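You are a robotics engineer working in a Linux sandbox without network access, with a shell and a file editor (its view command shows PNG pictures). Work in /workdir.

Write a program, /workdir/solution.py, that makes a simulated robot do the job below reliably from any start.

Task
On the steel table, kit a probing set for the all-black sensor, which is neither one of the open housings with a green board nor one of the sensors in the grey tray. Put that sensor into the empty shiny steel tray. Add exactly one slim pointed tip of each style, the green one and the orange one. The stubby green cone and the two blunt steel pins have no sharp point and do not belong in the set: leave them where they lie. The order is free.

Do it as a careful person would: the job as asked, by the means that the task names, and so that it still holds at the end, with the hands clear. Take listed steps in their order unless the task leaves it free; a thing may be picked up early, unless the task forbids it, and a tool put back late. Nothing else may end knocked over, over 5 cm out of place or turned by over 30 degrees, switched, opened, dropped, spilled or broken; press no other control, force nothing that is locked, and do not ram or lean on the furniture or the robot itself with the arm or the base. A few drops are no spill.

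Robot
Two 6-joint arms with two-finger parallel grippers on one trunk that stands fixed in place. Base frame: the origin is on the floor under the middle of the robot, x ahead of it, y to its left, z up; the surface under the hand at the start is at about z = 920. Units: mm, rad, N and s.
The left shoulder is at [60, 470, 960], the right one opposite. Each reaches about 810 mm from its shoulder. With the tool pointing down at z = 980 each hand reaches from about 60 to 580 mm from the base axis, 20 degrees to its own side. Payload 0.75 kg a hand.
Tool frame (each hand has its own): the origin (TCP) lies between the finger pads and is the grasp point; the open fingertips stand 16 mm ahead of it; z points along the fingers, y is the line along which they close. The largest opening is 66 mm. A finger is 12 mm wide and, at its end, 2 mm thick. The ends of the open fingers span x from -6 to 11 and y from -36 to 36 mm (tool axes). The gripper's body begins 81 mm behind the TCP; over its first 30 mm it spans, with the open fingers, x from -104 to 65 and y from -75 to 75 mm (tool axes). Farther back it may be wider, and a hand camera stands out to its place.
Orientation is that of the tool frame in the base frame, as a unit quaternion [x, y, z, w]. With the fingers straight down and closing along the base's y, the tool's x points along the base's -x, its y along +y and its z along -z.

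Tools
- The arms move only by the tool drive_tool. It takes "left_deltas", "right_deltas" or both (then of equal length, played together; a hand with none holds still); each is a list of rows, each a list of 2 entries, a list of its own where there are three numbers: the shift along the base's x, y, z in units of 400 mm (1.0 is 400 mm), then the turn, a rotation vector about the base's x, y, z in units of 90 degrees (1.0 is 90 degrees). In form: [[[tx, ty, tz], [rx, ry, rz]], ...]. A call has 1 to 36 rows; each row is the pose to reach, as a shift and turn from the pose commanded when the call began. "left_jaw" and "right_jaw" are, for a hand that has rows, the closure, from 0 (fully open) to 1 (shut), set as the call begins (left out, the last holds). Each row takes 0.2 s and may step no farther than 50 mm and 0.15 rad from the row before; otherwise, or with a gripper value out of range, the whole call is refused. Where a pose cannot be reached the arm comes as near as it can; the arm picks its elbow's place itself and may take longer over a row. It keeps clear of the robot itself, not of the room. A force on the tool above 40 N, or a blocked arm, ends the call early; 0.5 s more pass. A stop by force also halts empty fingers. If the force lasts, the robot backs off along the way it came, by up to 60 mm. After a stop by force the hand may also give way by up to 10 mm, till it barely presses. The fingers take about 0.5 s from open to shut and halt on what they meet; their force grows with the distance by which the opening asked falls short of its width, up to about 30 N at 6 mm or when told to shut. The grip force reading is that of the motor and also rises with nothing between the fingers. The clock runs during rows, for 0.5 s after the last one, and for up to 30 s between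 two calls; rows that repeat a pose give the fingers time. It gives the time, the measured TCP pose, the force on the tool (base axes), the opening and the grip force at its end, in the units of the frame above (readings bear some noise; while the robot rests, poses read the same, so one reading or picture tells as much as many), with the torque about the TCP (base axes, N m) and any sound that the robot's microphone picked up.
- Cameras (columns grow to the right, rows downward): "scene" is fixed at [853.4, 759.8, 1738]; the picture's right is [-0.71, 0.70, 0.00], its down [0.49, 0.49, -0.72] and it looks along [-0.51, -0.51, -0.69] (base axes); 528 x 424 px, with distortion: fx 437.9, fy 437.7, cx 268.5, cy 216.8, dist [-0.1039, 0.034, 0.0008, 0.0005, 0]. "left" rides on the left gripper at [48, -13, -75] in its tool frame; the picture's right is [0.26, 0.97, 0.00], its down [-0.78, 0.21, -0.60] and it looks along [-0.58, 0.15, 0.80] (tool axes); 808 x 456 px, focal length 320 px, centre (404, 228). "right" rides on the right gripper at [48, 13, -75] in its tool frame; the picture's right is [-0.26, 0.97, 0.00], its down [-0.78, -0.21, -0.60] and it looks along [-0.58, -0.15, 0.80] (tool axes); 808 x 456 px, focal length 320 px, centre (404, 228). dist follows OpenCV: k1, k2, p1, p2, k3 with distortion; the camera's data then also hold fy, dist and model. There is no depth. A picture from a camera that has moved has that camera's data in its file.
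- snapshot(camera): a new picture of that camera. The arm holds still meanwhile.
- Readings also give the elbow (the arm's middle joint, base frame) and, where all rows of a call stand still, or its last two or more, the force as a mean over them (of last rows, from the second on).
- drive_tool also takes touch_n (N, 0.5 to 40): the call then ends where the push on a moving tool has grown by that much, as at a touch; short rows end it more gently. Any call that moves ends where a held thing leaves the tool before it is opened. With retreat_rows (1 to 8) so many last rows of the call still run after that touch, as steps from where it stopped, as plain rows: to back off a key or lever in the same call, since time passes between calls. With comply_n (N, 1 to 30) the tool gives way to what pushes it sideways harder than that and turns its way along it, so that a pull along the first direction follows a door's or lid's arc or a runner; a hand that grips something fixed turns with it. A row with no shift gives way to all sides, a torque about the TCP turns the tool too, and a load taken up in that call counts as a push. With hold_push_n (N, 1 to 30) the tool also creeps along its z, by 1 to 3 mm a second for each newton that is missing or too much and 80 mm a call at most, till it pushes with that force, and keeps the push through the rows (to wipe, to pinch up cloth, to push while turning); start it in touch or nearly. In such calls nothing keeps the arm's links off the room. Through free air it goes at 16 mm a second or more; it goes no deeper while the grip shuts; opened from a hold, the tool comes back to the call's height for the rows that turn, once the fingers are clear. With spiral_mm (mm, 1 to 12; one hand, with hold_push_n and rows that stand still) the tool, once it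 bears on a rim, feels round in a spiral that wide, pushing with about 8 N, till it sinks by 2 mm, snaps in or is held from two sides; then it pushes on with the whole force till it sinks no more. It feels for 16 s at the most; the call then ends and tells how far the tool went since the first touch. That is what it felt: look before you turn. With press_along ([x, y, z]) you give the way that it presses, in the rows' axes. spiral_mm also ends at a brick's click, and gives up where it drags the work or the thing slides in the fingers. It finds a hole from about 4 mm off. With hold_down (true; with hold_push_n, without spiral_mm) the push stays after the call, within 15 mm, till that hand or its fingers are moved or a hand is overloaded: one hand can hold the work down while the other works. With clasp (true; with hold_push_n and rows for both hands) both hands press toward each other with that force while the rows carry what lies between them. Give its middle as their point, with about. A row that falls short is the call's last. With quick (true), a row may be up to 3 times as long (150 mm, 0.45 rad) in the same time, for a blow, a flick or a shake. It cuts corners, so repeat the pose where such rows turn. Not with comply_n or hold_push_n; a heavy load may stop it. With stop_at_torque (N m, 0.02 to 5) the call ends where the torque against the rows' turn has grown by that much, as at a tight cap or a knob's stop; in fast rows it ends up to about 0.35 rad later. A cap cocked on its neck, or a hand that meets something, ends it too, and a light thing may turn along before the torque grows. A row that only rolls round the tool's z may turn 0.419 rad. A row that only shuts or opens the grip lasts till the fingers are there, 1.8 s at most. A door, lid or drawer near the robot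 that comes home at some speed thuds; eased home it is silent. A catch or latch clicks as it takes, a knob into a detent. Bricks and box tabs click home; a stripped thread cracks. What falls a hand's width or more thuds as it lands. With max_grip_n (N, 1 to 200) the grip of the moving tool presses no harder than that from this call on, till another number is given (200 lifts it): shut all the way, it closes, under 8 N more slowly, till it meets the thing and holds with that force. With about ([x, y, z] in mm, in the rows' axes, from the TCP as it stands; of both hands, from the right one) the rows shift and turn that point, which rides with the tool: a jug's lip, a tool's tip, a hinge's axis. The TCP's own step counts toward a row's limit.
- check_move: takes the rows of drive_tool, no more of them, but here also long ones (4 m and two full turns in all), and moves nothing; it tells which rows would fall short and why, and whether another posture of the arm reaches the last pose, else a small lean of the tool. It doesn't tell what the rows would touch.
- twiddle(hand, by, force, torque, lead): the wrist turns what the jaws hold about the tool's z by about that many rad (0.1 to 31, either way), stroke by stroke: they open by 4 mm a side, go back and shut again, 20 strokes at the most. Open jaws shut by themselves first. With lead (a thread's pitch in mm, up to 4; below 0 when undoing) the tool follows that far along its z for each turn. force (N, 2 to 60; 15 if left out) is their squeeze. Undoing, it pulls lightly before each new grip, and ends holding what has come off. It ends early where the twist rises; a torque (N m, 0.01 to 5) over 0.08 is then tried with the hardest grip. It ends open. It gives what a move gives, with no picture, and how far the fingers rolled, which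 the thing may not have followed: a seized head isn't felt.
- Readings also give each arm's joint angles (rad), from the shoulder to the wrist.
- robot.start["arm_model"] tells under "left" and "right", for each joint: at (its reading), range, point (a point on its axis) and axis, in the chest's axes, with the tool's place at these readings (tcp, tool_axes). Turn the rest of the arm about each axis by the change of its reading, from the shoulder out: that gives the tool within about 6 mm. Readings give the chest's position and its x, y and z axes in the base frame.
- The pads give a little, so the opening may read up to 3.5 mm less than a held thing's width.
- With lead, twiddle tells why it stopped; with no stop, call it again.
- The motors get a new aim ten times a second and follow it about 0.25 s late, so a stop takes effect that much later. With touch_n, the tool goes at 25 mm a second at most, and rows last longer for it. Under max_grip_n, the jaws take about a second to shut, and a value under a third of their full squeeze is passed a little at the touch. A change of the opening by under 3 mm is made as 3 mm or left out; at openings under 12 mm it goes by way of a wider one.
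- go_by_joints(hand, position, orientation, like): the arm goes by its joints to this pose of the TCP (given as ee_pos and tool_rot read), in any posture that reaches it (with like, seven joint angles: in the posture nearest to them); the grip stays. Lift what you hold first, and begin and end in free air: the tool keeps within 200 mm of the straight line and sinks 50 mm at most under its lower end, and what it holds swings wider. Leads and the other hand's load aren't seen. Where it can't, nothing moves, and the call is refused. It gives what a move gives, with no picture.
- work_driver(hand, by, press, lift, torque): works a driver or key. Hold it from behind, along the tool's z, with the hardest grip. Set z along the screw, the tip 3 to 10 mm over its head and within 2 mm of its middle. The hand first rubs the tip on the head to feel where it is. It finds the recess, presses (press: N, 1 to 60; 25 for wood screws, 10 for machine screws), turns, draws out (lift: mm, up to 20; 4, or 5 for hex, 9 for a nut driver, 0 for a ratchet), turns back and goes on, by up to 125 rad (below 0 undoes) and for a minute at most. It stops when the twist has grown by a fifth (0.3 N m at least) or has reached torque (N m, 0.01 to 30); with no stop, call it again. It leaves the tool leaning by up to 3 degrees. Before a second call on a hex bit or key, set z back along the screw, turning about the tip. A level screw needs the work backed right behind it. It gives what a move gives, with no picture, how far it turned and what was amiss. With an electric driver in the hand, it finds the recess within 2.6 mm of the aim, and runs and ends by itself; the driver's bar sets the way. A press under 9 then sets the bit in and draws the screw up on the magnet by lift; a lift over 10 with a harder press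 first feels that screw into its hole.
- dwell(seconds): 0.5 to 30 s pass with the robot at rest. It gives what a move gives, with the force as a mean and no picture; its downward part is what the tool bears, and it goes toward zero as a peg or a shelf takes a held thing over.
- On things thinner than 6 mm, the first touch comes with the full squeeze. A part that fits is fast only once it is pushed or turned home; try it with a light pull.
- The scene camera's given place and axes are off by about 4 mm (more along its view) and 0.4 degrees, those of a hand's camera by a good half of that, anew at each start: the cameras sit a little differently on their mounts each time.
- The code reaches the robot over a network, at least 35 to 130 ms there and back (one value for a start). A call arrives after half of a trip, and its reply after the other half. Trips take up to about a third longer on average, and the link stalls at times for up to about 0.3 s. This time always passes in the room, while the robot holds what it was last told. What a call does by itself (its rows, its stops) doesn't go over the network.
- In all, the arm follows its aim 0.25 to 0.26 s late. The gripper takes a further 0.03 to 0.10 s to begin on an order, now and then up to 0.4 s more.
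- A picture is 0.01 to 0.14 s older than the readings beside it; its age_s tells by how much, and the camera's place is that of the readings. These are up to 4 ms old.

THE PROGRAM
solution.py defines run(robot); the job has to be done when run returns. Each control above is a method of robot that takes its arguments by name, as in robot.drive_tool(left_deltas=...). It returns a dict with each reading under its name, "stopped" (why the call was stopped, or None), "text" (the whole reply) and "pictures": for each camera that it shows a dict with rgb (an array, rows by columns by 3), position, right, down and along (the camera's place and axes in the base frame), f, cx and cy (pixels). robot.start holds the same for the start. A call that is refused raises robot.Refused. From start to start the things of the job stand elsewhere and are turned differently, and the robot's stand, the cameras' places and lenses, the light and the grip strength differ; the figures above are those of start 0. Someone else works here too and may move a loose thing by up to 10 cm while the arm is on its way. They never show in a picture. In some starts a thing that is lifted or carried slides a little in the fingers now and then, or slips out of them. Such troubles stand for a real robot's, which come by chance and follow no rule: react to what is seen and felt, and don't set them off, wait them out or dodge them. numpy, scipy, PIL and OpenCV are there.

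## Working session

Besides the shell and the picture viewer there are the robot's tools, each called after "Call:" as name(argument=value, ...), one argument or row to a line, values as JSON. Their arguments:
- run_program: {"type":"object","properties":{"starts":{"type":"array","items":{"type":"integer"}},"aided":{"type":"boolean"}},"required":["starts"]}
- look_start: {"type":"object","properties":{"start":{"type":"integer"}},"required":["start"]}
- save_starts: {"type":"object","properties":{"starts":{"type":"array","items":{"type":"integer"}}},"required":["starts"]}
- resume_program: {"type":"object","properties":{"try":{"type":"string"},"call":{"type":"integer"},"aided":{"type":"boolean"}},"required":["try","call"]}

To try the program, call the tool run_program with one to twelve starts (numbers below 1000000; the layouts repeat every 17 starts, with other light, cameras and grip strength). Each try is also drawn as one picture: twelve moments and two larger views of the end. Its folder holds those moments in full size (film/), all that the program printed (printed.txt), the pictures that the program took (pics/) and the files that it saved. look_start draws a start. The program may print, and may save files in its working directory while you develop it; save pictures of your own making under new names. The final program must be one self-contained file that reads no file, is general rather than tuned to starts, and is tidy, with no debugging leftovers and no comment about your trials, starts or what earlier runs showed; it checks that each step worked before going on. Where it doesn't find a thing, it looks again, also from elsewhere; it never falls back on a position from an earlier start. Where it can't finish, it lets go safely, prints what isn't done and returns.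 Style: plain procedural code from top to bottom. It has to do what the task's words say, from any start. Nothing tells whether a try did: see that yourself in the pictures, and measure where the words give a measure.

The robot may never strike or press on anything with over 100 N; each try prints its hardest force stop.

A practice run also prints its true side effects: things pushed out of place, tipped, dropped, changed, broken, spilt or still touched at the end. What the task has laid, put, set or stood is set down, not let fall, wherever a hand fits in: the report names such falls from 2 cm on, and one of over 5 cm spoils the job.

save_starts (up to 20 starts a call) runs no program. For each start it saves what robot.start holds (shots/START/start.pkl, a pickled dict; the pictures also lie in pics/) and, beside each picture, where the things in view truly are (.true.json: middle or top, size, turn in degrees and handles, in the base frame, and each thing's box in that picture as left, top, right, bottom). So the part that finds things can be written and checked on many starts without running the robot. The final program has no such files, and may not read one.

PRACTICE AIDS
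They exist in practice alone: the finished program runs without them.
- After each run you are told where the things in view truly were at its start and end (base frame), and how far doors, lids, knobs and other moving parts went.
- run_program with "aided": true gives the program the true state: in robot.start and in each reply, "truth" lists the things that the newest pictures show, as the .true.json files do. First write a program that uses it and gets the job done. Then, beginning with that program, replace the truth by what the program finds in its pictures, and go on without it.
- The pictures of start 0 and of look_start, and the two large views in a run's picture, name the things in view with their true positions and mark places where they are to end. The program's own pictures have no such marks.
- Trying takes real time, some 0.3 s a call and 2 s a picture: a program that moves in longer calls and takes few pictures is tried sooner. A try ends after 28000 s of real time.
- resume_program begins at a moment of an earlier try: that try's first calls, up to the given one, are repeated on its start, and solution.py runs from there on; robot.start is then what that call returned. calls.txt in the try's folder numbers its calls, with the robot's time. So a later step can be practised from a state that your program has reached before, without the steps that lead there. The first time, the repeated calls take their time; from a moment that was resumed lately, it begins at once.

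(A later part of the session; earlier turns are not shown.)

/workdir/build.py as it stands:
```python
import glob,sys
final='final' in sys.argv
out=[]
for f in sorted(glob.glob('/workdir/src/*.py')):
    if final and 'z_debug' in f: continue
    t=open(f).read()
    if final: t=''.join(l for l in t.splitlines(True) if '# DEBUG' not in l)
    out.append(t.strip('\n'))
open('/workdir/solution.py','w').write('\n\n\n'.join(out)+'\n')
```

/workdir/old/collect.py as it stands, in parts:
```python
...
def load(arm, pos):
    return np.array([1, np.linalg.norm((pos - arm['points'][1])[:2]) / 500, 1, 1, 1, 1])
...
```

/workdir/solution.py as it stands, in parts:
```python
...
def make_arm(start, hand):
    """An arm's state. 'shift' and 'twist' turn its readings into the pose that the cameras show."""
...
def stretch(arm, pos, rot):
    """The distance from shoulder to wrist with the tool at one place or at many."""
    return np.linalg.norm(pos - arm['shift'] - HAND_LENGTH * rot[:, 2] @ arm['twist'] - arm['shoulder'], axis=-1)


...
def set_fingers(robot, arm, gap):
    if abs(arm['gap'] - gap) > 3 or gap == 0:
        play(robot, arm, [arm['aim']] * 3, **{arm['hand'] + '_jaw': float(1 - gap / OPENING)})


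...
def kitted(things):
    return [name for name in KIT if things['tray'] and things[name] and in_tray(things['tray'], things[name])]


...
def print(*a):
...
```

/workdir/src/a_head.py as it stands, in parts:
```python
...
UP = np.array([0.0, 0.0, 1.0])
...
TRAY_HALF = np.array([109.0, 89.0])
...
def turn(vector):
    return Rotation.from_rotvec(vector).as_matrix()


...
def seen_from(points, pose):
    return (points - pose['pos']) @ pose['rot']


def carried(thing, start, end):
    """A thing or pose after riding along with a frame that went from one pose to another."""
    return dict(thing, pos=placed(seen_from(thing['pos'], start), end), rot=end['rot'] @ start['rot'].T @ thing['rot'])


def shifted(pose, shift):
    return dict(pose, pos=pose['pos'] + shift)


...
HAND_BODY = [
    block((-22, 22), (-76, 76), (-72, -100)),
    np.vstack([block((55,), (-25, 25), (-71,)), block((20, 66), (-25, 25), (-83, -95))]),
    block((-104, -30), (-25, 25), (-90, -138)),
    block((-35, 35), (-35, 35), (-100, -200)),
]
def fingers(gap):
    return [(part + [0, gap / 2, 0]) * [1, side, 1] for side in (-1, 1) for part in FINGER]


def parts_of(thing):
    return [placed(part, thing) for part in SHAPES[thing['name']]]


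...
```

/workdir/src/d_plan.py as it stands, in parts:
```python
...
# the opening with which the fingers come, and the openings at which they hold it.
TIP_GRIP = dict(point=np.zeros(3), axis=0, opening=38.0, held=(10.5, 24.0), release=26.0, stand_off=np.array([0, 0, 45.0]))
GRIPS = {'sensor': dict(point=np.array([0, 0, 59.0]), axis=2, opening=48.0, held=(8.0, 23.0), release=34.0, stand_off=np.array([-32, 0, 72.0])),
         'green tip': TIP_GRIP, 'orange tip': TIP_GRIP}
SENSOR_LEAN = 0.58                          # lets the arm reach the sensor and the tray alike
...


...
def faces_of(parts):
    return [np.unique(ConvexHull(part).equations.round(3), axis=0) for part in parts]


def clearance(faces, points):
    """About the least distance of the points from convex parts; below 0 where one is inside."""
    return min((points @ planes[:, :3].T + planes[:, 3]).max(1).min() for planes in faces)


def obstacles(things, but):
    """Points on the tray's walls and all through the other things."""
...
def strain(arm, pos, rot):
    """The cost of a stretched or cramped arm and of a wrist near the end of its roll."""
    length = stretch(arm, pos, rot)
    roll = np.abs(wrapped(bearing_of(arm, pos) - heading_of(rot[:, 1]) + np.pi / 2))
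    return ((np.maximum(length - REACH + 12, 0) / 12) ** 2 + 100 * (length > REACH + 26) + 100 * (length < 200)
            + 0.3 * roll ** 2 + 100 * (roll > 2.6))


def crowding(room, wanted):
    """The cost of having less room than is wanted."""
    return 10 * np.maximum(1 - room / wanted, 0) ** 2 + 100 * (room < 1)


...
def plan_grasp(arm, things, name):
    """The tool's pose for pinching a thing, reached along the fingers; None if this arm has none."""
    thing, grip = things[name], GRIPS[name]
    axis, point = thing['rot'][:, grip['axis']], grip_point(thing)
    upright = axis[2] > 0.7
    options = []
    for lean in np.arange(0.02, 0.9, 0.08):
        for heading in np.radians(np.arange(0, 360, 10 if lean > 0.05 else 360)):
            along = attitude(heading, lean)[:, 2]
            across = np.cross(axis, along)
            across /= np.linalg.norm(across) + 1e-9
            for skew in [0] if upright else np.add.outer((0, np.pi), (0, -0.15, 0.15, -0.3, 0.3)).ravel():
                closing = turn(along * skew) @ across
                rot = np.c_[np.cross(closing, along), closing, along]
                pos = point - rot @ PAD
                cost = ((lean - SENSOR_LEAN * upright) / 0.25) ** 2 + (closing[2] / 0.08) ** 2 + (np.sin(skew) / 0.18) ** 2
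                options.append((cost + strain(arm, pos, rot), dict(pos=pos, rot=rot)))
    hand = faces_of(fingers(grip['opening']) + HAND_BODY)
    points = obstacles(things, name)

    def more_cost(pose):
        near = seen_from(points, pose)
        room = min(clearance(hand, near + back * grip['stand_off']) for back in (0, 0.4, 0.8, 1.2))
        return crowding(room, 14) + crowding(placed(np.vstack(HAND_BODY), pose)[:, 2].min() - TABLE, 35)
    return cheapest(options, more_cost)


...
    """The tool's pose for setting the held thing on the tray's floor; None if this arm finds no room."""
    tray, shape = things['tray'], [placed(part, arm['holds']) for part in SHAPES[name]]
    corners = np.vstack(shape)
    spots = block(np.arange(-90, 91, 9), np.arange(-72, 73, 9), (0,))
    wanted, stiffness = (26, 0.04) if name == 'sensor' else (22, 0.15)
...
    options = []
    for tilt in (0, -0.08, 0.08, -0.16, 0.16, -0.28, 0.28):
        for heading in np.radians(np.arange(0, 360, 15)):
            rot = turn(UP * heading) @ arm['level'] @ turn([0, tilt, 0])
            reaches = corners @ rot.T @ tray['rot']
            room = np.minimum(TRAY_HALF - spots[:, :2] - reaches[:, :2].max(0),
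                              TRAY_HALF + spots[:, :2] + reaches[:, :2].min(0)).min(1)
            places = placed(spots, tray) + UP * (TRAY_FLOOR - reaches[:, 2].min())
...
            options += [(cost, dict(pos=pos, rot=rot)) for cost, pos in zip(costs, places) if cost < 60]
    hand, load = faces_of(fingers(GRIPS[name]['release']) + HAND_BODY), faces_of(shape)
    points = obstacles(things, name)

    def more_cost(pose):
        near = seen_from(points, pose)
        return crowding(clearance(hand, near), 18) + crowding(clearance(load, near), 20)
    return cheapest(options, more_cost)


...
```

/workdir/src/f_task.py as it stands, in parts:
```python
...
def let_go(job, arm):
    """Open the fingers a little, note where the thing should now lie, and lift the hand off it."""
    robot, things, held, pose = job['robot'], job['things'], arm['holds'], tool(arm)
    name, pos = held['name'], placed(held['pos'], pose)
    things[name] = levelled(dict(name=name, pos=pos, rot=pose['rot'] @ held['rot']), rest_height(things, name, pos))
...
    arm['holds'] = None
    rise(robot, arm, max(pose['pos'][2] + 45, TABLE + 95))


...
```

```bash
cd /workdir && python - <<'E'
def sub(f,a,b):
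    t=open(f).read();assert t.count(a)==1,(f,a,t.count(a));open(f,'w').write(t.replace(a,b))
sub('src/a_head.py',"KIT = ('sensor', 'green tip', 'orange tip')","KIT = ('orange tip', 'green tip', 'sensor')")
sub('src/d_plan.py',"""    options = []
    for tilt in (0, -0.08""","""    taken = [x for other in kitted(things) for x in seen_from(np.vstack(parts_of(things[other])), tray)[:, 0]]
    options = []
    for tilt in (0, -0.08""")
sub('src/d_plan.py',"""            costs = (crowding(room, wanted) + strain(arm, places, rot) + (tilt / stiffness) ** 2
                     + 0.02 * np.linalg.norm(places - arm['shoulder'], axis=1) - 8)
""","""            costs = crowding(room, wanted) + strain(arm, places, rot) + (tilt / stiffness) ** 2
            if 'sensor' not in kitted(things) + [name]:
                ends = [np.minimum(side * spots[:, 0] + (side * reaches[:, 0]).min(), min(side * np.array(taken), default=999))
                        for side in (-1, 1)]
                costs += (np.maximum(SENSOR_ROOM - TRAY_HALF[0] - np.maximum(*ends), 0) / 22) ** 2
""")
sub('src/d_plan.py',"RELEASE = 32.0                              # the opening that lets go\n","SENSOR_ROOM = 145.0                         # the length of the tray that the tips leave free for it\n")
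sub('src/d_plan.py',"opening=38.0, held=(10.5, 24.0),","opening=38.0, held=(10.5, 24.0), release=26.0,")
sub('src/d_plan.py',"opening=48.0, held=(8.0, 23.0),","opening=48.0, held=(8.0, 23.0), release=34.0,")
sub('src/d_plan.py',"def plan_place(arm, things, name, opening):","def plan_place(arm, things, name):")
sub('src/d_plan.py',"faces_of(fingers(opening) + HAND_BODY)","faces_of(fingers(GRIPS[name]['release']) + HAND_BODY)")
sub('src/f_task.py',"set_fingers(robot, arm, RELEASE)","set_fingers(robot, arm, GRIPS[name]['release'])")
sub('src/f_task.py',"plan_place(arm, things, name, RELEASE)","plan_place(arm, things, name)")
E
python build.py; cat > t23.py <<'E'
import pickle, time, numpy as np, json,sys,os,types
import solution as S
order=[('orange tip','right'),('green tip','right'),('sensor','left')]
if 'G' in sys.argv[1]: order=[order[1],order[0],order[2]]
tot=[]
for s in (0,2,4,5,8,9,11,12,13,14,15):
    st=pickle.load(open(f'shots/{s}/start.pkl','rb'))
    T=json.load(open(f'shots/{s}/pics/000_scene.true.json'))['things']
    g=lambda n:[x for x in T if x['name']==n]
    mk=lambda name,x,z,yaw=None:dict(name=name,pos=np.r_[x['centre'][:2],z],rot=S.turn(S.UP*np.radians(x['yaw'] if yaw is None else yaw)))
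    things={'tray':mk('tray',g('steel tray')[0],920),'sensor':mk('sensor',g('pressure sensor')[0],920)}
    for n,x in zip(('orange tip','green tip'),g('dosing nozzle')): things[n]=S.shifted(mk(n,x,928,90),[0,-13,0])
    arms={h:S.make_arm(st,h) for h in ('left','right')}
    o=f'{s:2d}'
    for n,h in order:
        arm=arms[h];G=S.plan_grasp(arm,things,n)
        th=things[n];arm['holds']=dict(th,pos=S.seen_from(th['pos'],G),rot=G['rot'].T@th['rot']);arm['level']=G['rot']
        p=S.plan_place(arm,things,n)
        if p is None: o+=f' | NO PLACE';continue
        things[n]=S.carried(th,G,p);arm['holds']=None
        near=S.seen_from(S.obstacles(things,n),p)
        hc=S.clearance(S.faces_of(S.fingers(S.GRIPS[n]['release'])+S.HAND_BODY),near);lc=S.clearance(S.faces_of(S.parts_of(things[n])),S.obstacles(things,n))
        o+=f" | {n[0]} hand {hc:3.0f} load {lc:3.0f} l{np.degrees(np.arccos(-p['rot'][2,2])):2.0f} s{S.stretch(arm,p['pos'],p['rot']):.0f} {S.seen_from(things[n]['pos'],things['tray'])[:2].round().astype(int)}"
        tot.append(min(hc,lc))
    print(o)
print(np.sort(tot)[:12].round())
E
python t23.py O > a.out & python t23.py G > b.out; wait; cat a.out b.out
```

```text
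 0 | o hand  19 load  38 l 1 s539 [46 39] | g hand  17 load  16 l 5 s566 [61 -7] | s hand  35 load  22 l33 s497 [-28 -17]
 2 | o hand  22 load  38 l 1 s557 [45 39] | g hand  16 load  19 l 5 s569 [ 65 -18] | s hand  37 load  19 l38 s556 [-37 -16]
 4 | o hand  18 load  43 l15 s563 [-53 -28] | g hand   9 load  15 l 9 s566 [-27 -56] | s hand  32 load  18 l42 s445 [39  8]
 5 | o hand  10 load  32 l33 s566 [ 63 -16] | g hand   2 load  11 l19 s569 [ 81 -54] | s hand  36 load  23 l38 s398 [-25  -8]
 8 | o hand  17 load  44 l15 s532 [ 55 -27] | g hand  16 load  27 l 5 s571 [65 18] | s hand  36 load  18 l33 s485 [-35  19]
 9 | o hand  18 load  38 l 1 s560 [-54  39] | g hand  11 load  18 l 5 s568 [-74 -18] | s hand  29 load  19 l33 s568 [35 26]
11 | o hand  19 load  43 l15 s563 [54 28] | g hand   8 load  14 l 9 s566 [27 56] | s hand  39 load  23 l33 s524 [-28  -8]
12 | o hand  17 load  44 l19 s565 [-54 -18] | g hand   8 load  16 l 9 s570 [-27 -56] | s hand  41 load  19 l33 s558 [20 19]
13 | o hand  14 load  44 l24 s561 [54 26] | g hand   4 load  11 l15 s566 [73 54] | s hand  39 load  26 l33 s446 [-37   2]
14 | o hand  22 load  22 l 1 s557 [52  7] | g hand  17 load  18 l 5 s545 [ 52 -39] | s hand  39 load  19 l33 s568 [-36  25]
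15 | o hand  18 load  41 l19 s572 [-54 -27] | g hand   5 load  11 l 9 s575 [-71 -56] | s hand  40 load  21 l33 s534 [ 28 -10]
[ 2.  4.  5.  8.  8.  9. 10. 11. 14. 16. 16. 16.]
 0 | g hand  19 load  38 l 1 s539 [46 39] | o hand  17 load  16 l 5 s566 [61 -7] | s hand  35 load  22 l33 s497 [-28 -17]
 2 | g hand  22 load  38 l 1 s557 [45 39] | o hand  16 load  19 l 5 s569 [ 65 -18] | s hand  37 load  19 l38 s556 [-37 -16]
 4 | g hand  13 load  33 l 9 s567 [-54 -47] | o hand  15 load  20 l24 s576 [-44  18] | s hand  32 load  23 l42 s445 [39  8]
 5 | g hand   8 load  38 l26 s575 [ 54 -26] | o hand   8 load  15 l42 s575 [44 39] | s hand  35 load  21 l38 s395 [-34   1]
 8 | g hand  16 load  34 l 5 s559 [ 65 -27] | o hand  17 load  37 l15 s549 [55 36] | s hand  35 load  18 l33 s463 [-35  -8]
 9 | g hand  18 load  38 l 1 s560 [-54  39] | o hand  11 load  18 l 5 s568 [-74 -18] | s hand  29 load  19 l33 s568 [35 26]
11 | g hand  13 load  33 l 9 s566 [54 47] | o hand  17 load  27 l19 s562 [ 9 27] | s hand  34 load  17 l33 s539 [-37 -25]
12 | g hand  14 load  33 l 9 s575 [-54 -47] | o hand  15 load  30 l19 s563 [ -9 -27] | s hand  41 load  13 l33 s573 [38 19]
13 | g hand  12 load  37 l19 s572 [54 27] | o hand   8 load  19 l33 s560 [18 25] | s hand  42 load  18 l33 s523 [-38 -10]
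14 | g hand  22 load  22 l 1 s557 [52  7] | o hand  17 load  18 l 5 s545 [ 52 -39] | s hand  39 load  19 l33 s568 [-36  25]
15 | g hand  15 load  42 l16 s576 [-54 -37] | o hand   9 load  20 l26 s566 [-17 -17] | s hand  44 load   9 l33 s562 [ 38 -18]
[ 8.  8.  8.  9.  9. 11. 12. 13. 13. 13. 14. 15.]
```

```bash
cd /workdir && sed -i "s/KIT = ('orange tip', 'green tip', 'sensor')/KIT = ('green tip', 'orange tip', 'sensor')/" src/a_head.py && python build.py && python -c "import solution"
```

```text
(no output)
```

Call:
run_program(
  starts=[5,0,20,21,22,23,24,25,26,27,28,30],
)

```text
start 5: the program ran to its end; ended at 161 s after 87 calls; force stops 0; side effects: none; picture: runs/011_start5/film.png
truly, at the start (base frame, mm): pressure sensor middle [673.0, 278.0, 957.0], turned 78.0 degrees; steel tray middle [412.0, 115.0, 945.0], turned -68.0 degrees; dosing nozzle middle [560.0, -67.0, 927.0], turned 0.0 degrees; dosing nozzle middle [460.0, -67.0, 927.0], turned 0.0 degrees; tumbling cone middle [723.0, 110.0, 932.0], turned -19.0 degrees; eight millimetre gauge pin middle [681.0, -63.0, 925.0], turned 0.0 degrees; nine millimetre gauge pin middle [421.0, 327.0, 926.0], turned 0.0 degrees
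truly, at the end (base frame, mm): pressure sensor middle [413.0, 151.0, 961.0], turned 63.0 degrees; steel tray middle [412.0, 116.0, 945.0], turned -68.0 degrees; dosing nozzle middle [420.0, 96.0, 931.0], turned -68.0 degrees; dosing nozzle middle [402.0, 42.0, 931.0], turned -70.0 degrees; tumbling cone middle [723.0, 110.0, 932.0], turned -19.0 degrees; eight millimetre gauge pin middle [681.0, -63.0, 925.0], turned 0.0 degrees; nine millimetre gauge pin middle [421.0, 327.0, 926.0], turned 0.0 degrees; returned sensor middle [640.0, -510.0, 961.0], turned 1.0 degrees; staked housing middle [640.0, -335.0, 937.0], turned -95.0 degrees
END [1, 1, 1] looks 28 clock 160.7 force 33 cpu 11 [[-55.0, 26.0], [-18.0, 15.0], [35.0, -17.0]]

start 0: the program ran to its end; ended at 151 s after 85 calls; force stops 0; side effects: none; picture: runs/011_start0/film.png
truly, at the start (base frame, mm): pressure sensor middle [656.0, 286.0, 957.0], turned -84.0 degrees; steel tray middle [355.0, 0.0, 945.0], turned 165.0 degrees; dosing nozzle middle [510.0, -167.0, 927.0], turned 0.0 degrees; dosing nozzle middle [410.0, -167.0, 927.0], turned 0.0 degrees; tumbling cone middle [684.0, 46.0, 932.0], turned 23.0 degrees; eight millimetre gauge pin middle [631.0, -163.0, 925.0], turned 0.0 degrees; nine millimetre gauge pin middle [371.0, 227.0, 926.0], turned 0.0 degrees
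truly, at the end (base frame, mm): pressure sensor middle [375.0, 0.0, 961.0], turned -133.0 degrees; steel tray middle [351.0, 1.0, 945.0], turned 165.0 degrees; dosing nozzle middle [311.0, 53.0, 931.0], turned -15.0 degrees; dosing nozzle middle [304.0, -13.0, 931.0], turned -30.0 degrees; tumbling cone middle [684.0, 46.0, 932.0], turned 23.0 degrees; eight millimetre gauge pin middle [631.0, -163.0, 925.0], turned 0.0 degrees; nine millimetre gauge pin middle [371.0, 227.0, 926.0], turned 0.0 degrees; staked housing middle [590.0, -435.0, 937.0], turned -95.0 degrees; returned sensor middle [590.0, -610.0, 961.0], turned 1.0 degrees; returned sensor middle [710.0, -610.0, 961.0], turned 2.0 degrees; incoming tray middle [710.0, -610.0, 930.0], turned 0.0 degrees; staked housing middle [730.0, -465.0, 937.0], turned -94.0 degrees
   UNREACHABLE [ 204.   72. 1080.]
END [1, 1, 1] looks 28 clock 150.6 force 32 cpu 9 [[47.0, 40.0], [58.0, -23.0], [-21.0, -2.0]]

start 20: the program ran to its end; ended at 158 s after 88 calls; force stops 0; side effects: none; picture: runs/011_start20/film.png
truly, at the start (base frame, mm): pressure sensor middle [605.0, 283.0, 957.0], turned -83.0 degrees; steel tray middle [345.0, -55.0, 945.0], turned 8.0 degrees; dosing nozzle middle [510.0, -217.0, 927.0], turned 0.0 degrees; dosing nozzle middle [410.0, -217.0, 927.0], turned 0.0 degrees; tumbling cone middle [732.0, -205.0, 932.0], turned -177.0 degrees; eight millimetre gauge pin middle [631.0, -213.0, 925.0], turned 0.0 degrees; nine millimetre gauge pin middle [371.0, 177.0, 926.0], turned 0.0 degrees
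truly, at the end (base frame, mm): pressure sensor middle [320.0, -53.0, 961.0], turned -126.0 degrees; steel tray middle [345.0, -52.0, 945.0], turned 8.0 degrees; dosing nozzle middle [397.0, -19.0, 931.0], turned -19.0 degrees; dosing nozzle middle [412.0, -68.0, 931.0], turned -46.0 degrees; tumbling cone middle [732.0, -205.0, 932.0], turned -177.0 degrees; eight millimetre gauge pin middle [631.0, -213.0, 925.0], turned 0.0 degrees; nine millimetre gauge pin middle [371.0, 177.0, 926.0], turned 0.0 degrees; staked housing middle [590.0, -485.0, 937.0], turned -95.0 degrees; returned sensor middle [590.0, -660.0, 961.0], turned 1.0 degrees
TRAY MOVED 0.010429798250562339 [ 2.12 -1.57  0.  ]
TRAY MOVED -0.030640120023246453 [5.93 2.66 0.  ]
END [1, 1, 1] looks 32 clock 158.1 force 31 cpu 11 [[53.0, -29.0], [51.0, 12.0], [-29.0, 1.0]]

start 21: the program ran to its end; ended at 140 s after 77 calls; force stops 0; side effects: none; picture: runs/011_start21/film.png
truly, at the start (base frame, mm): pressure sensor middle [688.0, 233.0, 957.0], turned 151.0 degrees; steel tray middle [383.0, 69.0, 945.0], turned -12.0 degrees; dosing nozzle middle [560.0, -167.0, 927.0], turned 0.0 degrees; dosing nozzle middle [460.0, -167.0, 927.0], turned 0.0 degrees; tumbling cone middle [684.0, 50.0, 932.0], turned -82.0 degrees; eight millimetre gauge pin middle [681.0, -163.0, 925.0], turned 0.0 degrees; nine millimetre gauge pin middle [421.0, 227.0, 926.0], turned 0.0 degrees
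truly, at the end (base frame, mm): pressure sensor middle [435.0, 67.0, 961.0], turned 143.0 degrees; steel tray middle [382.0, 70.0, 945.0], turned -12.0 degrees; dosing nozzle middle [351.0, 116.0, 931.0], turned -15.0 degrees; dosing nozzle middle [325.0, 52.0, 931.0], turned -15.0 degrees; tumbling cone middle [684.0, 50.0, 932.0], turned -82.0 degrees; eight millimetre gauge pin middle [681.0, -163.0, 925.0], turned 0.0 degrees; nine millimetre gauge pin middle [421.0, 227.0, 926.0], turned 0.0 degrees; staked housing middle [640.0, -435.0, 937.0], turned -95.0 degrees; returned sensor middle [640.0, -610.0, 961.0], turned 1.0 degrees
END [1, 1, 1] looks 26 clock 139.6 force 33 cpu 9 [[55.0, 45.0], [45.0, -21.0], [-44.0, -17.0]]

start 22: the program ran to its end; ended at 132 s after 73 calls; force stops 0; side effects: none; picture: runs/011_start22/film.png
truly, at the start (base frame, mm): pressure sensor middle [673.0, 278.0, 957.0], turned 78.0 degrees; steel tray middle [412.0, 115.0, 945.0], turned -68.0 degrees; dosing nozzle middle [560.0, -67.0, 927.0], turned 0.0 degrees; dosing nozzle middle [460.0, -67.0, 927.0], turned 0.0 degrees; tumbling cone middle [723.0, 110.0, 932.0], turned -19.0 degrees; eight millimetre gauge pin middle [681.0, -63.0, 925.0], turned 0.0 degrees; nine millimetre gauge pin middle [421.0, 327.0, 926.0], turned 0.0 degrees
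truly, at the end (base frame, mm): pressure sensor middle [416.0, 150.0, 961.0], turned 66.0 degrees; steel tray middle [412.0, 114.0, 945.0], turned -68.0 degrees; dosing nozzle middle [423.0, 94.0, 931.0], turned -68.0 degrees; dosing nozzle middle [402.0, 50.0, 931.0], turned -45.0 degrees; tumbling cone middle [723.0, 110.0, 932.0], turned -19.0 degrees; eight millimetre gauge pin middle [681.0, -63.0, 925.0], turned 0.0 degrees; nine millimetre gauge pin middle [421.0, 327.0, 926.0], turned 0.0 degrees; returned sensor middle [640.0, -510.0, 961.0], turned 1.0 degrees; staked housing middle [640.0, -335.0, 937.0], turned -95.0 degrees
END [1, 1, 1] looks 24 clock 131.7 force 33 cpu 10 [[-61.0, 43.0], [-19.0, 13.0], [36.0, -17.0]]

start 23: the program ran to its end; ended at 170 s after 96 calls; force stops 1, the hardest at 40 N; side effects: none; picture: runs/011_start23/film.png
truly, at the start (base frame, mm): pressure sensor middle [667.0, 204.0, 957.0], turned -50.0 degrees; steel tray middle [427.0, -64.0, 945.0], turned -169.0 degrees; dosing nozzle middle [510.0, -217.0, 927.0], turned 0.0 degrees; dosing nozzle middle [410.0, -217.0, 927.0], turned 0.0 degrees; tumbling cone middle [660.0, -20.0, 932.0], turned 47.0 degrees; eight millimetre gauge pin middle [631.0, -213.0, 925.0], turned 0.0 degrees; nine millimetre gauge pin middle [371.0, 177.0, 926.0], turned 0.0 degrees
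truly, at the end (base frame, mm): pressure sensor middle [457.0, -49.0, 961.0], turned -98.0 degrees; steel tray middle [424.0, -64.0, 945.0], turned -169.0 degrees; dosing nozzle middle [393.0, -99.0, 931.0], turned -14.0 degrees; dosing nozzle middle [374.0, -24.0, 931.0], turned 0.0 degrees; tumbling cone middle [660.0, -20.0, 932.0], turned 47.0 degrees; eight millimetre gauge pin middle [631.0, -213.0, 925.0], turned 0.0 degrees; nine millimetre gauge pin middle [371.0, 177.0, 926.0], turned 0.0 degrees; staked housing middle [590.0, -485.0, 937.0], turned -95.0 degrees; returned sensor middle [590.0, -660.0, 961.0], turned 1.0 degrees; staked housing middle [730.0, -515.0, 937.0], turned -94.0 degrees
STOP right stopped in row 1 (right hand): the force on the tool passed its limit at 40 N (the readings are from after the stop); the commanded pose is now the measured one 21.0
END [1, 1, 1] looks 35 clock 169.6 force 34 cpu 13 [[-47.0, 27.0], [-46.0, -43.0], [30.0, 2.0]]

start 24: the program ran to its end; ended at 128 s after 72 calls; force stops 0; side effects: none; picture: runs/011_start24/film.png
truly, at the start (base frame, mm): pressure sensor middle [472.0, 136.0, 957.0], turned -89.0 degrees; steel tray middle [398.0, -86.0, 945.0], turned 0.0 degrees; dosing nozzle middle [510.0, -217.0, 927.0], turned 0.0 degrees; dosing nozzle middle [410.0, -217.0, 927.0], turned 0.0 degrees; tumbling cone middle [704.0, 5.0, 932.0], turned 102.0 degrees; eight millimetre gauge pin middle [631.0, -213.0, 925.0], turned 0.0 degrees; nine millimetre gauge pin middle [371.0, 177.0, 926.0], turned 0.0 degrees
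truly, at the end (base frame, mm): pressure sensor middle [358.0, -61.0, 961.0], turned -117.0 degrees; steel tray middle [393.0, -82.0, 945.0], turned 1.0 degrees; dosing nozzle middle [439.0, -65.0, 931.0], turned -28.0 degrees; dosing nozzle middle [455.0, -110.0, 931.0], turned -29.0 degrees; tumbling cone middle [704.0, 5.0, 932.0], turned 102.0 degrees; eight millimetre gauge pin middle [631.0, -213.0, 925.0], turned 0.0 degrees; nine millimetre gauge pin middle [371.0, 177.0, 926.0], turned 0.0 degrees; staked housing middle [590.0, -485.0, 937.0], turned -95.0 degrees; returned sensor middle [590.0, -660.0, 961.0], turned 1.0 degrees; staked housing middle [730.0, -515.0, 937.0], turned -94.0 degrees; returned sensor middle [710.0, -660.0, 961.0], turned 2.0 degrees
END [1, 1, 1] looks 24 clock 127.8 force 33 cpu 8 [[50.0, -41.0], [35.0, 5.0], [-33.0, 25.0]]

start 25: the program ran to its end; ended at 148 s after 80 calls; force stops 0; side effects: none; picture: runs/011_start25/film.png
truly, at the start (base frame, mm): pressure sensor middle [591.0, 317.0, 957.0], turned 63.0 degrees; steel tray middle [401.0, 40.0, 945.0], turned -109.0 degrees; dosing nozzle middle [560.0, -167.0, 927.0], turned 0.0 degrees; dosing nozzle middle [460.0, -167.0, 927.0], turned 0.0 degrees; tumbling cone middle [754.0, 73.0, 932.0], turned 140.0 degrees; eight millimetre gauge pin middle [681.0, -163.0, 925.0], turned 0.0 degrees; nine millimetre gauge pin middle [421.0, 227.0, 926.0], turned 0.0 degrees
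truly, at the end (base frame, mm): pressure sensor middle [417.0, 64.0, 961.0], turned 60.0 degrees; steel tray middle [397.0, 43.0, 945.0], turned -109.0 degrees; dosing nozzle middle [408.0, -2.0, 931.0], turned -27.0 degrees; dosing nozzle middle [349.0, 8.0, 931.0], turned -13.0 degrees; tumbling cone middle [754.0, 73.0, 932.0], turned 140.0 degrees; eight millimetre gauge pin middle [681.0, -163.0, 925.0], turned 0.0 degrees; nine millimetre gauge pin middle [421.0, 227.0, 926.0], turned 0.0 degrees; staked housing middle [640.0, -435.0, 937.0], turned -95.0 degrees; returned sensor middle [640.0, -610.0, 961.0], turned 1.0 degrees
END [1, 1, 1] looks 26 clock 148.1 force 33 cpu 8 [[-64.0, 36.0], [-53.0, -20.0], [23.0, -7.0]]

start 26: the program ran to its end; ended at 163 s after 89 calls; force stops 0; side effects: none; picture: runs/011_start26/film.png
truly, at the start (base frame, mm): pressure sensor middle [600.0, 216.0, 957.0], turned -144.0 degrees; steel tray middle [490.0, -64.0, 945.0], turned 86.0 degrees; dosing nozzle middle [510.0, -217.0, 927.0], turned 0.0 degrees; dosing nozzle middle [410.0, -217.0, 927.0], turned 0.0 degrees; tumbling cone middle [632.0, -132.0, 932.0], turned -54.0 degrees; eight millimetre gauge pin middle [631.0, -213.0, 925.0], turned 0.0 degrees; nine millimetre gauge pin middle [371.0, 177.0, 926.0], turned 0.0 degrees
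truly, at the end (base frame, mm): pressure sensor middle [476.0, -21.0, 961.0], turned -161.0 degrees; steel tray middle [487.0, -63.0, 945.0], turned 85.0 degrees; dosing nozzle middle [508.0, -105.0, 931.0], turned -16.0 degrees; dosing nozzle middle [446.0, -106.0, 931.0], turned 102.0 degrees; tumbling cone middle [632.0, -132.0, 932.0], turned -54.0 degrees; eight millimetre gauge pin middle [631.0, -213.0, 925.0], turned 0.0 degrees; nine millimetre gauge pin middle [371.0, 177.0, 926.0], turned 0.0 degrees; staked housing middle [590.0, -485.0, 937.0], turned -95.0 degrees; returned sensor middle [590.0, -660.0, 961.0], turned 1.0 degrees; staked housing middle [730.0, -515.0, 937.0], turned -94.0 degrees
END [2, 1, 1] looks 30 clock 163.2 force 32 cpu 10 [[-44.0, 26.0], [-52.0, -15.0], [36.0, 18.0]]

start 27: the program ran to its end; ended at 142 s after 77 calls; force stops 0; side effects: none; picture: runs/011_start27/film.png
truly, at the start (base frame, mm): pressure sensor middle [647.0, 174.0, 957.0], turned 70.0 degrees; steel tray middle [375.0, -17.0, 945.0], turned -68.0 degrees; dosing nozzle middle [510.0, -217.0, 927.0], turned 0.0 degrees; dosing nozzle middle [410.0, -217.0, 927.0], turned 0.0 degrees; tumbling cone middle [625.0, -24.0, 932.0], turned -160.0 degrees; eight millimetre gauge pin middle [631.0, -213.0, 925.0], turned 0.0 degrees; nine millimetre gauge pin middle [371.0, 177.0, 926.0], turned 0.0 degrees
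truly, at the end (base frame, mm): pressure sensor middle [371.0, 21.0, 961.0], turned 56.0 degrees; steel tray middle [375.0, -17.0, 945.0], turned -68.0 degrees; dosing nozzle middle [355.0, -52.0, 931.0], turned -59.0 degrees; dosing nozzle middle [408.0, -53.0, 931.0], turned -62.0 degrees; tumbling cone middle [625.0, -24.0, 932.0], turned -160.0 degrees; eight millimetre gauge pin middle [631.0, -213.0, 925.0], turned 0.0 degrees; nine millimetre gauge pin middle [371.0, 177.0, 926.0], turned 0.0 degrees; staked housing middle [590.0, -485.0, 937.0], turned -95.0 degrees; returned sensor middle [590.0, -660.0, 961.0], turned 1.0 degrees
END [1, 1, 1] looks 26 clock 142.2 force 34 cpu 10 [[-49.0, -1.0], [-30.0, 45.0], [41.0, -7.0]]

start 28: the program ran to its end; ended at 153 s after 84 calls; force stops 0; side effects: none; picture: runs/011_start28/film.png
truly, at the start (base frame, mm): pressure sensor middle [634.0, 251.0, 957.0], turned -77.0 degrees; steel tray middle [430.0, 37.0, 945.0], turned 163.0 degrees; dosing nozzle middle [510.0, -117.0, 927.0], turned 0.0 degrees; dosing nozzle middle [410.0, -117.0, 927.0], turned 0.0 degrees; tumbling cone middle [602.0, 74.0, 932.0], turned -168.0 degrees; eight millimetre gauge pin middle [631.0, -113.0, 925.0], turned 0.0 degrees; nine millimetre gauge pin middle [371.0, 277.0, 926.0], turned 0.0 degrees
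truly, at the end (base frame, mm): pressure sensor middle [486.0, 47.0, 961.0], turned -138.0 degrees; steel tray middle [431.0, 39.0, 945.0], turned 163.0 degrees; dosing nozzle middle [423.0, 40.0, 931.0], turned -14.0 degrees; dosing nozzle middle [369.0, 18.0, 931.0], turned -14.0 degrees; tumbling cone middle [602.0, 74.0, 932.0], turned -168.0 degrees; eight millimetre gauge pin middle [631.0, -113.0, 925.0], turned 0.0 degrees; nine millimetre gauge pin middle [371.0, 277.0, 926.0], turned 0.0 degrees; returned sensor middle [590.0, -560.0, 961.0], turned 1.0 degrees; staked housing middle [590.0, -385.0, 937.0], turned -95.0 degrees; returned sensor middle [710.0, -560.0, 961.0], turned 2.0 degrees; incoming tray middle [710.0, -560.0, 930.0], turned 0.0 degrees; staked housing middle [730.0, -415.0, 937.0], turned -94.0 degrees
END [1, 1, 1] looks 27 clock 152.8 force 32 cpu 11 [[50.0, 36.0], [7.0, 28.0], [-46.0, -28.0]]

start 30: the program ran to its end; ended at 147 s after 80 calls; force stops 0; side effects: none; picture: runs/011_start30/film.png
truly, at the start (base frame, mm): pressure sensor middle [606.0, 195.0, 957.0], turned 177.0 degrees; steel tray middle [384.0, 104.0, 945.0], turned -170.0 degrees; dosing nozzle middle [560.0, -67.0, 927.0], turned 0.0 degrees; dosing nozzle middle [460.0, -67.0, 927.0], turned 0.0 degrees; tumbling cone middle [754.0, -71.0, 932.0], turned 148.0 degrees; eight millimetre gauge pin middle [681.0, -63.0, 925.0], turned 0.0 degrees; nine millimetre gauge pin middle [421.0, 327.0, 926.0], turned 0.0 degrees
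truly, at the end (base frame, mm): pressure sensor middle [414.0, 128.0, 961.0], turned 158.0 degrees; steel tray middle [383.0, 106.0, 945.0], turned -170.0 degrees; dosing nozzle middle [332.0, 142.0, 931.0], turned 0.0 degrees; dosing nozzle middle [341.0, 62.0, 931.0], turned -17.0 degrees; tumbling cone middle [754.0, -71.0, 932.0], turned 148.0 degrees; eight millimetre gauge pin middle [681.0, -63.0, 925.0], turned 0.0 degrees; nine millimetre gauge pin middle [421.0, 327.0, 926.0], turned 0.0 degrees; returned sensor middle [640.0, -510.0, 961.0], turned 1.0 degrees; staked housing middle [640.0, -335.0, 937.0], turned -95.0 degrees
END [1, 1, 1] looks 26 clock 147.4 force 32 cpu 11 [[-51.0, -50.0], [-55.0, 25.0], [38.0, 10.0]]
```

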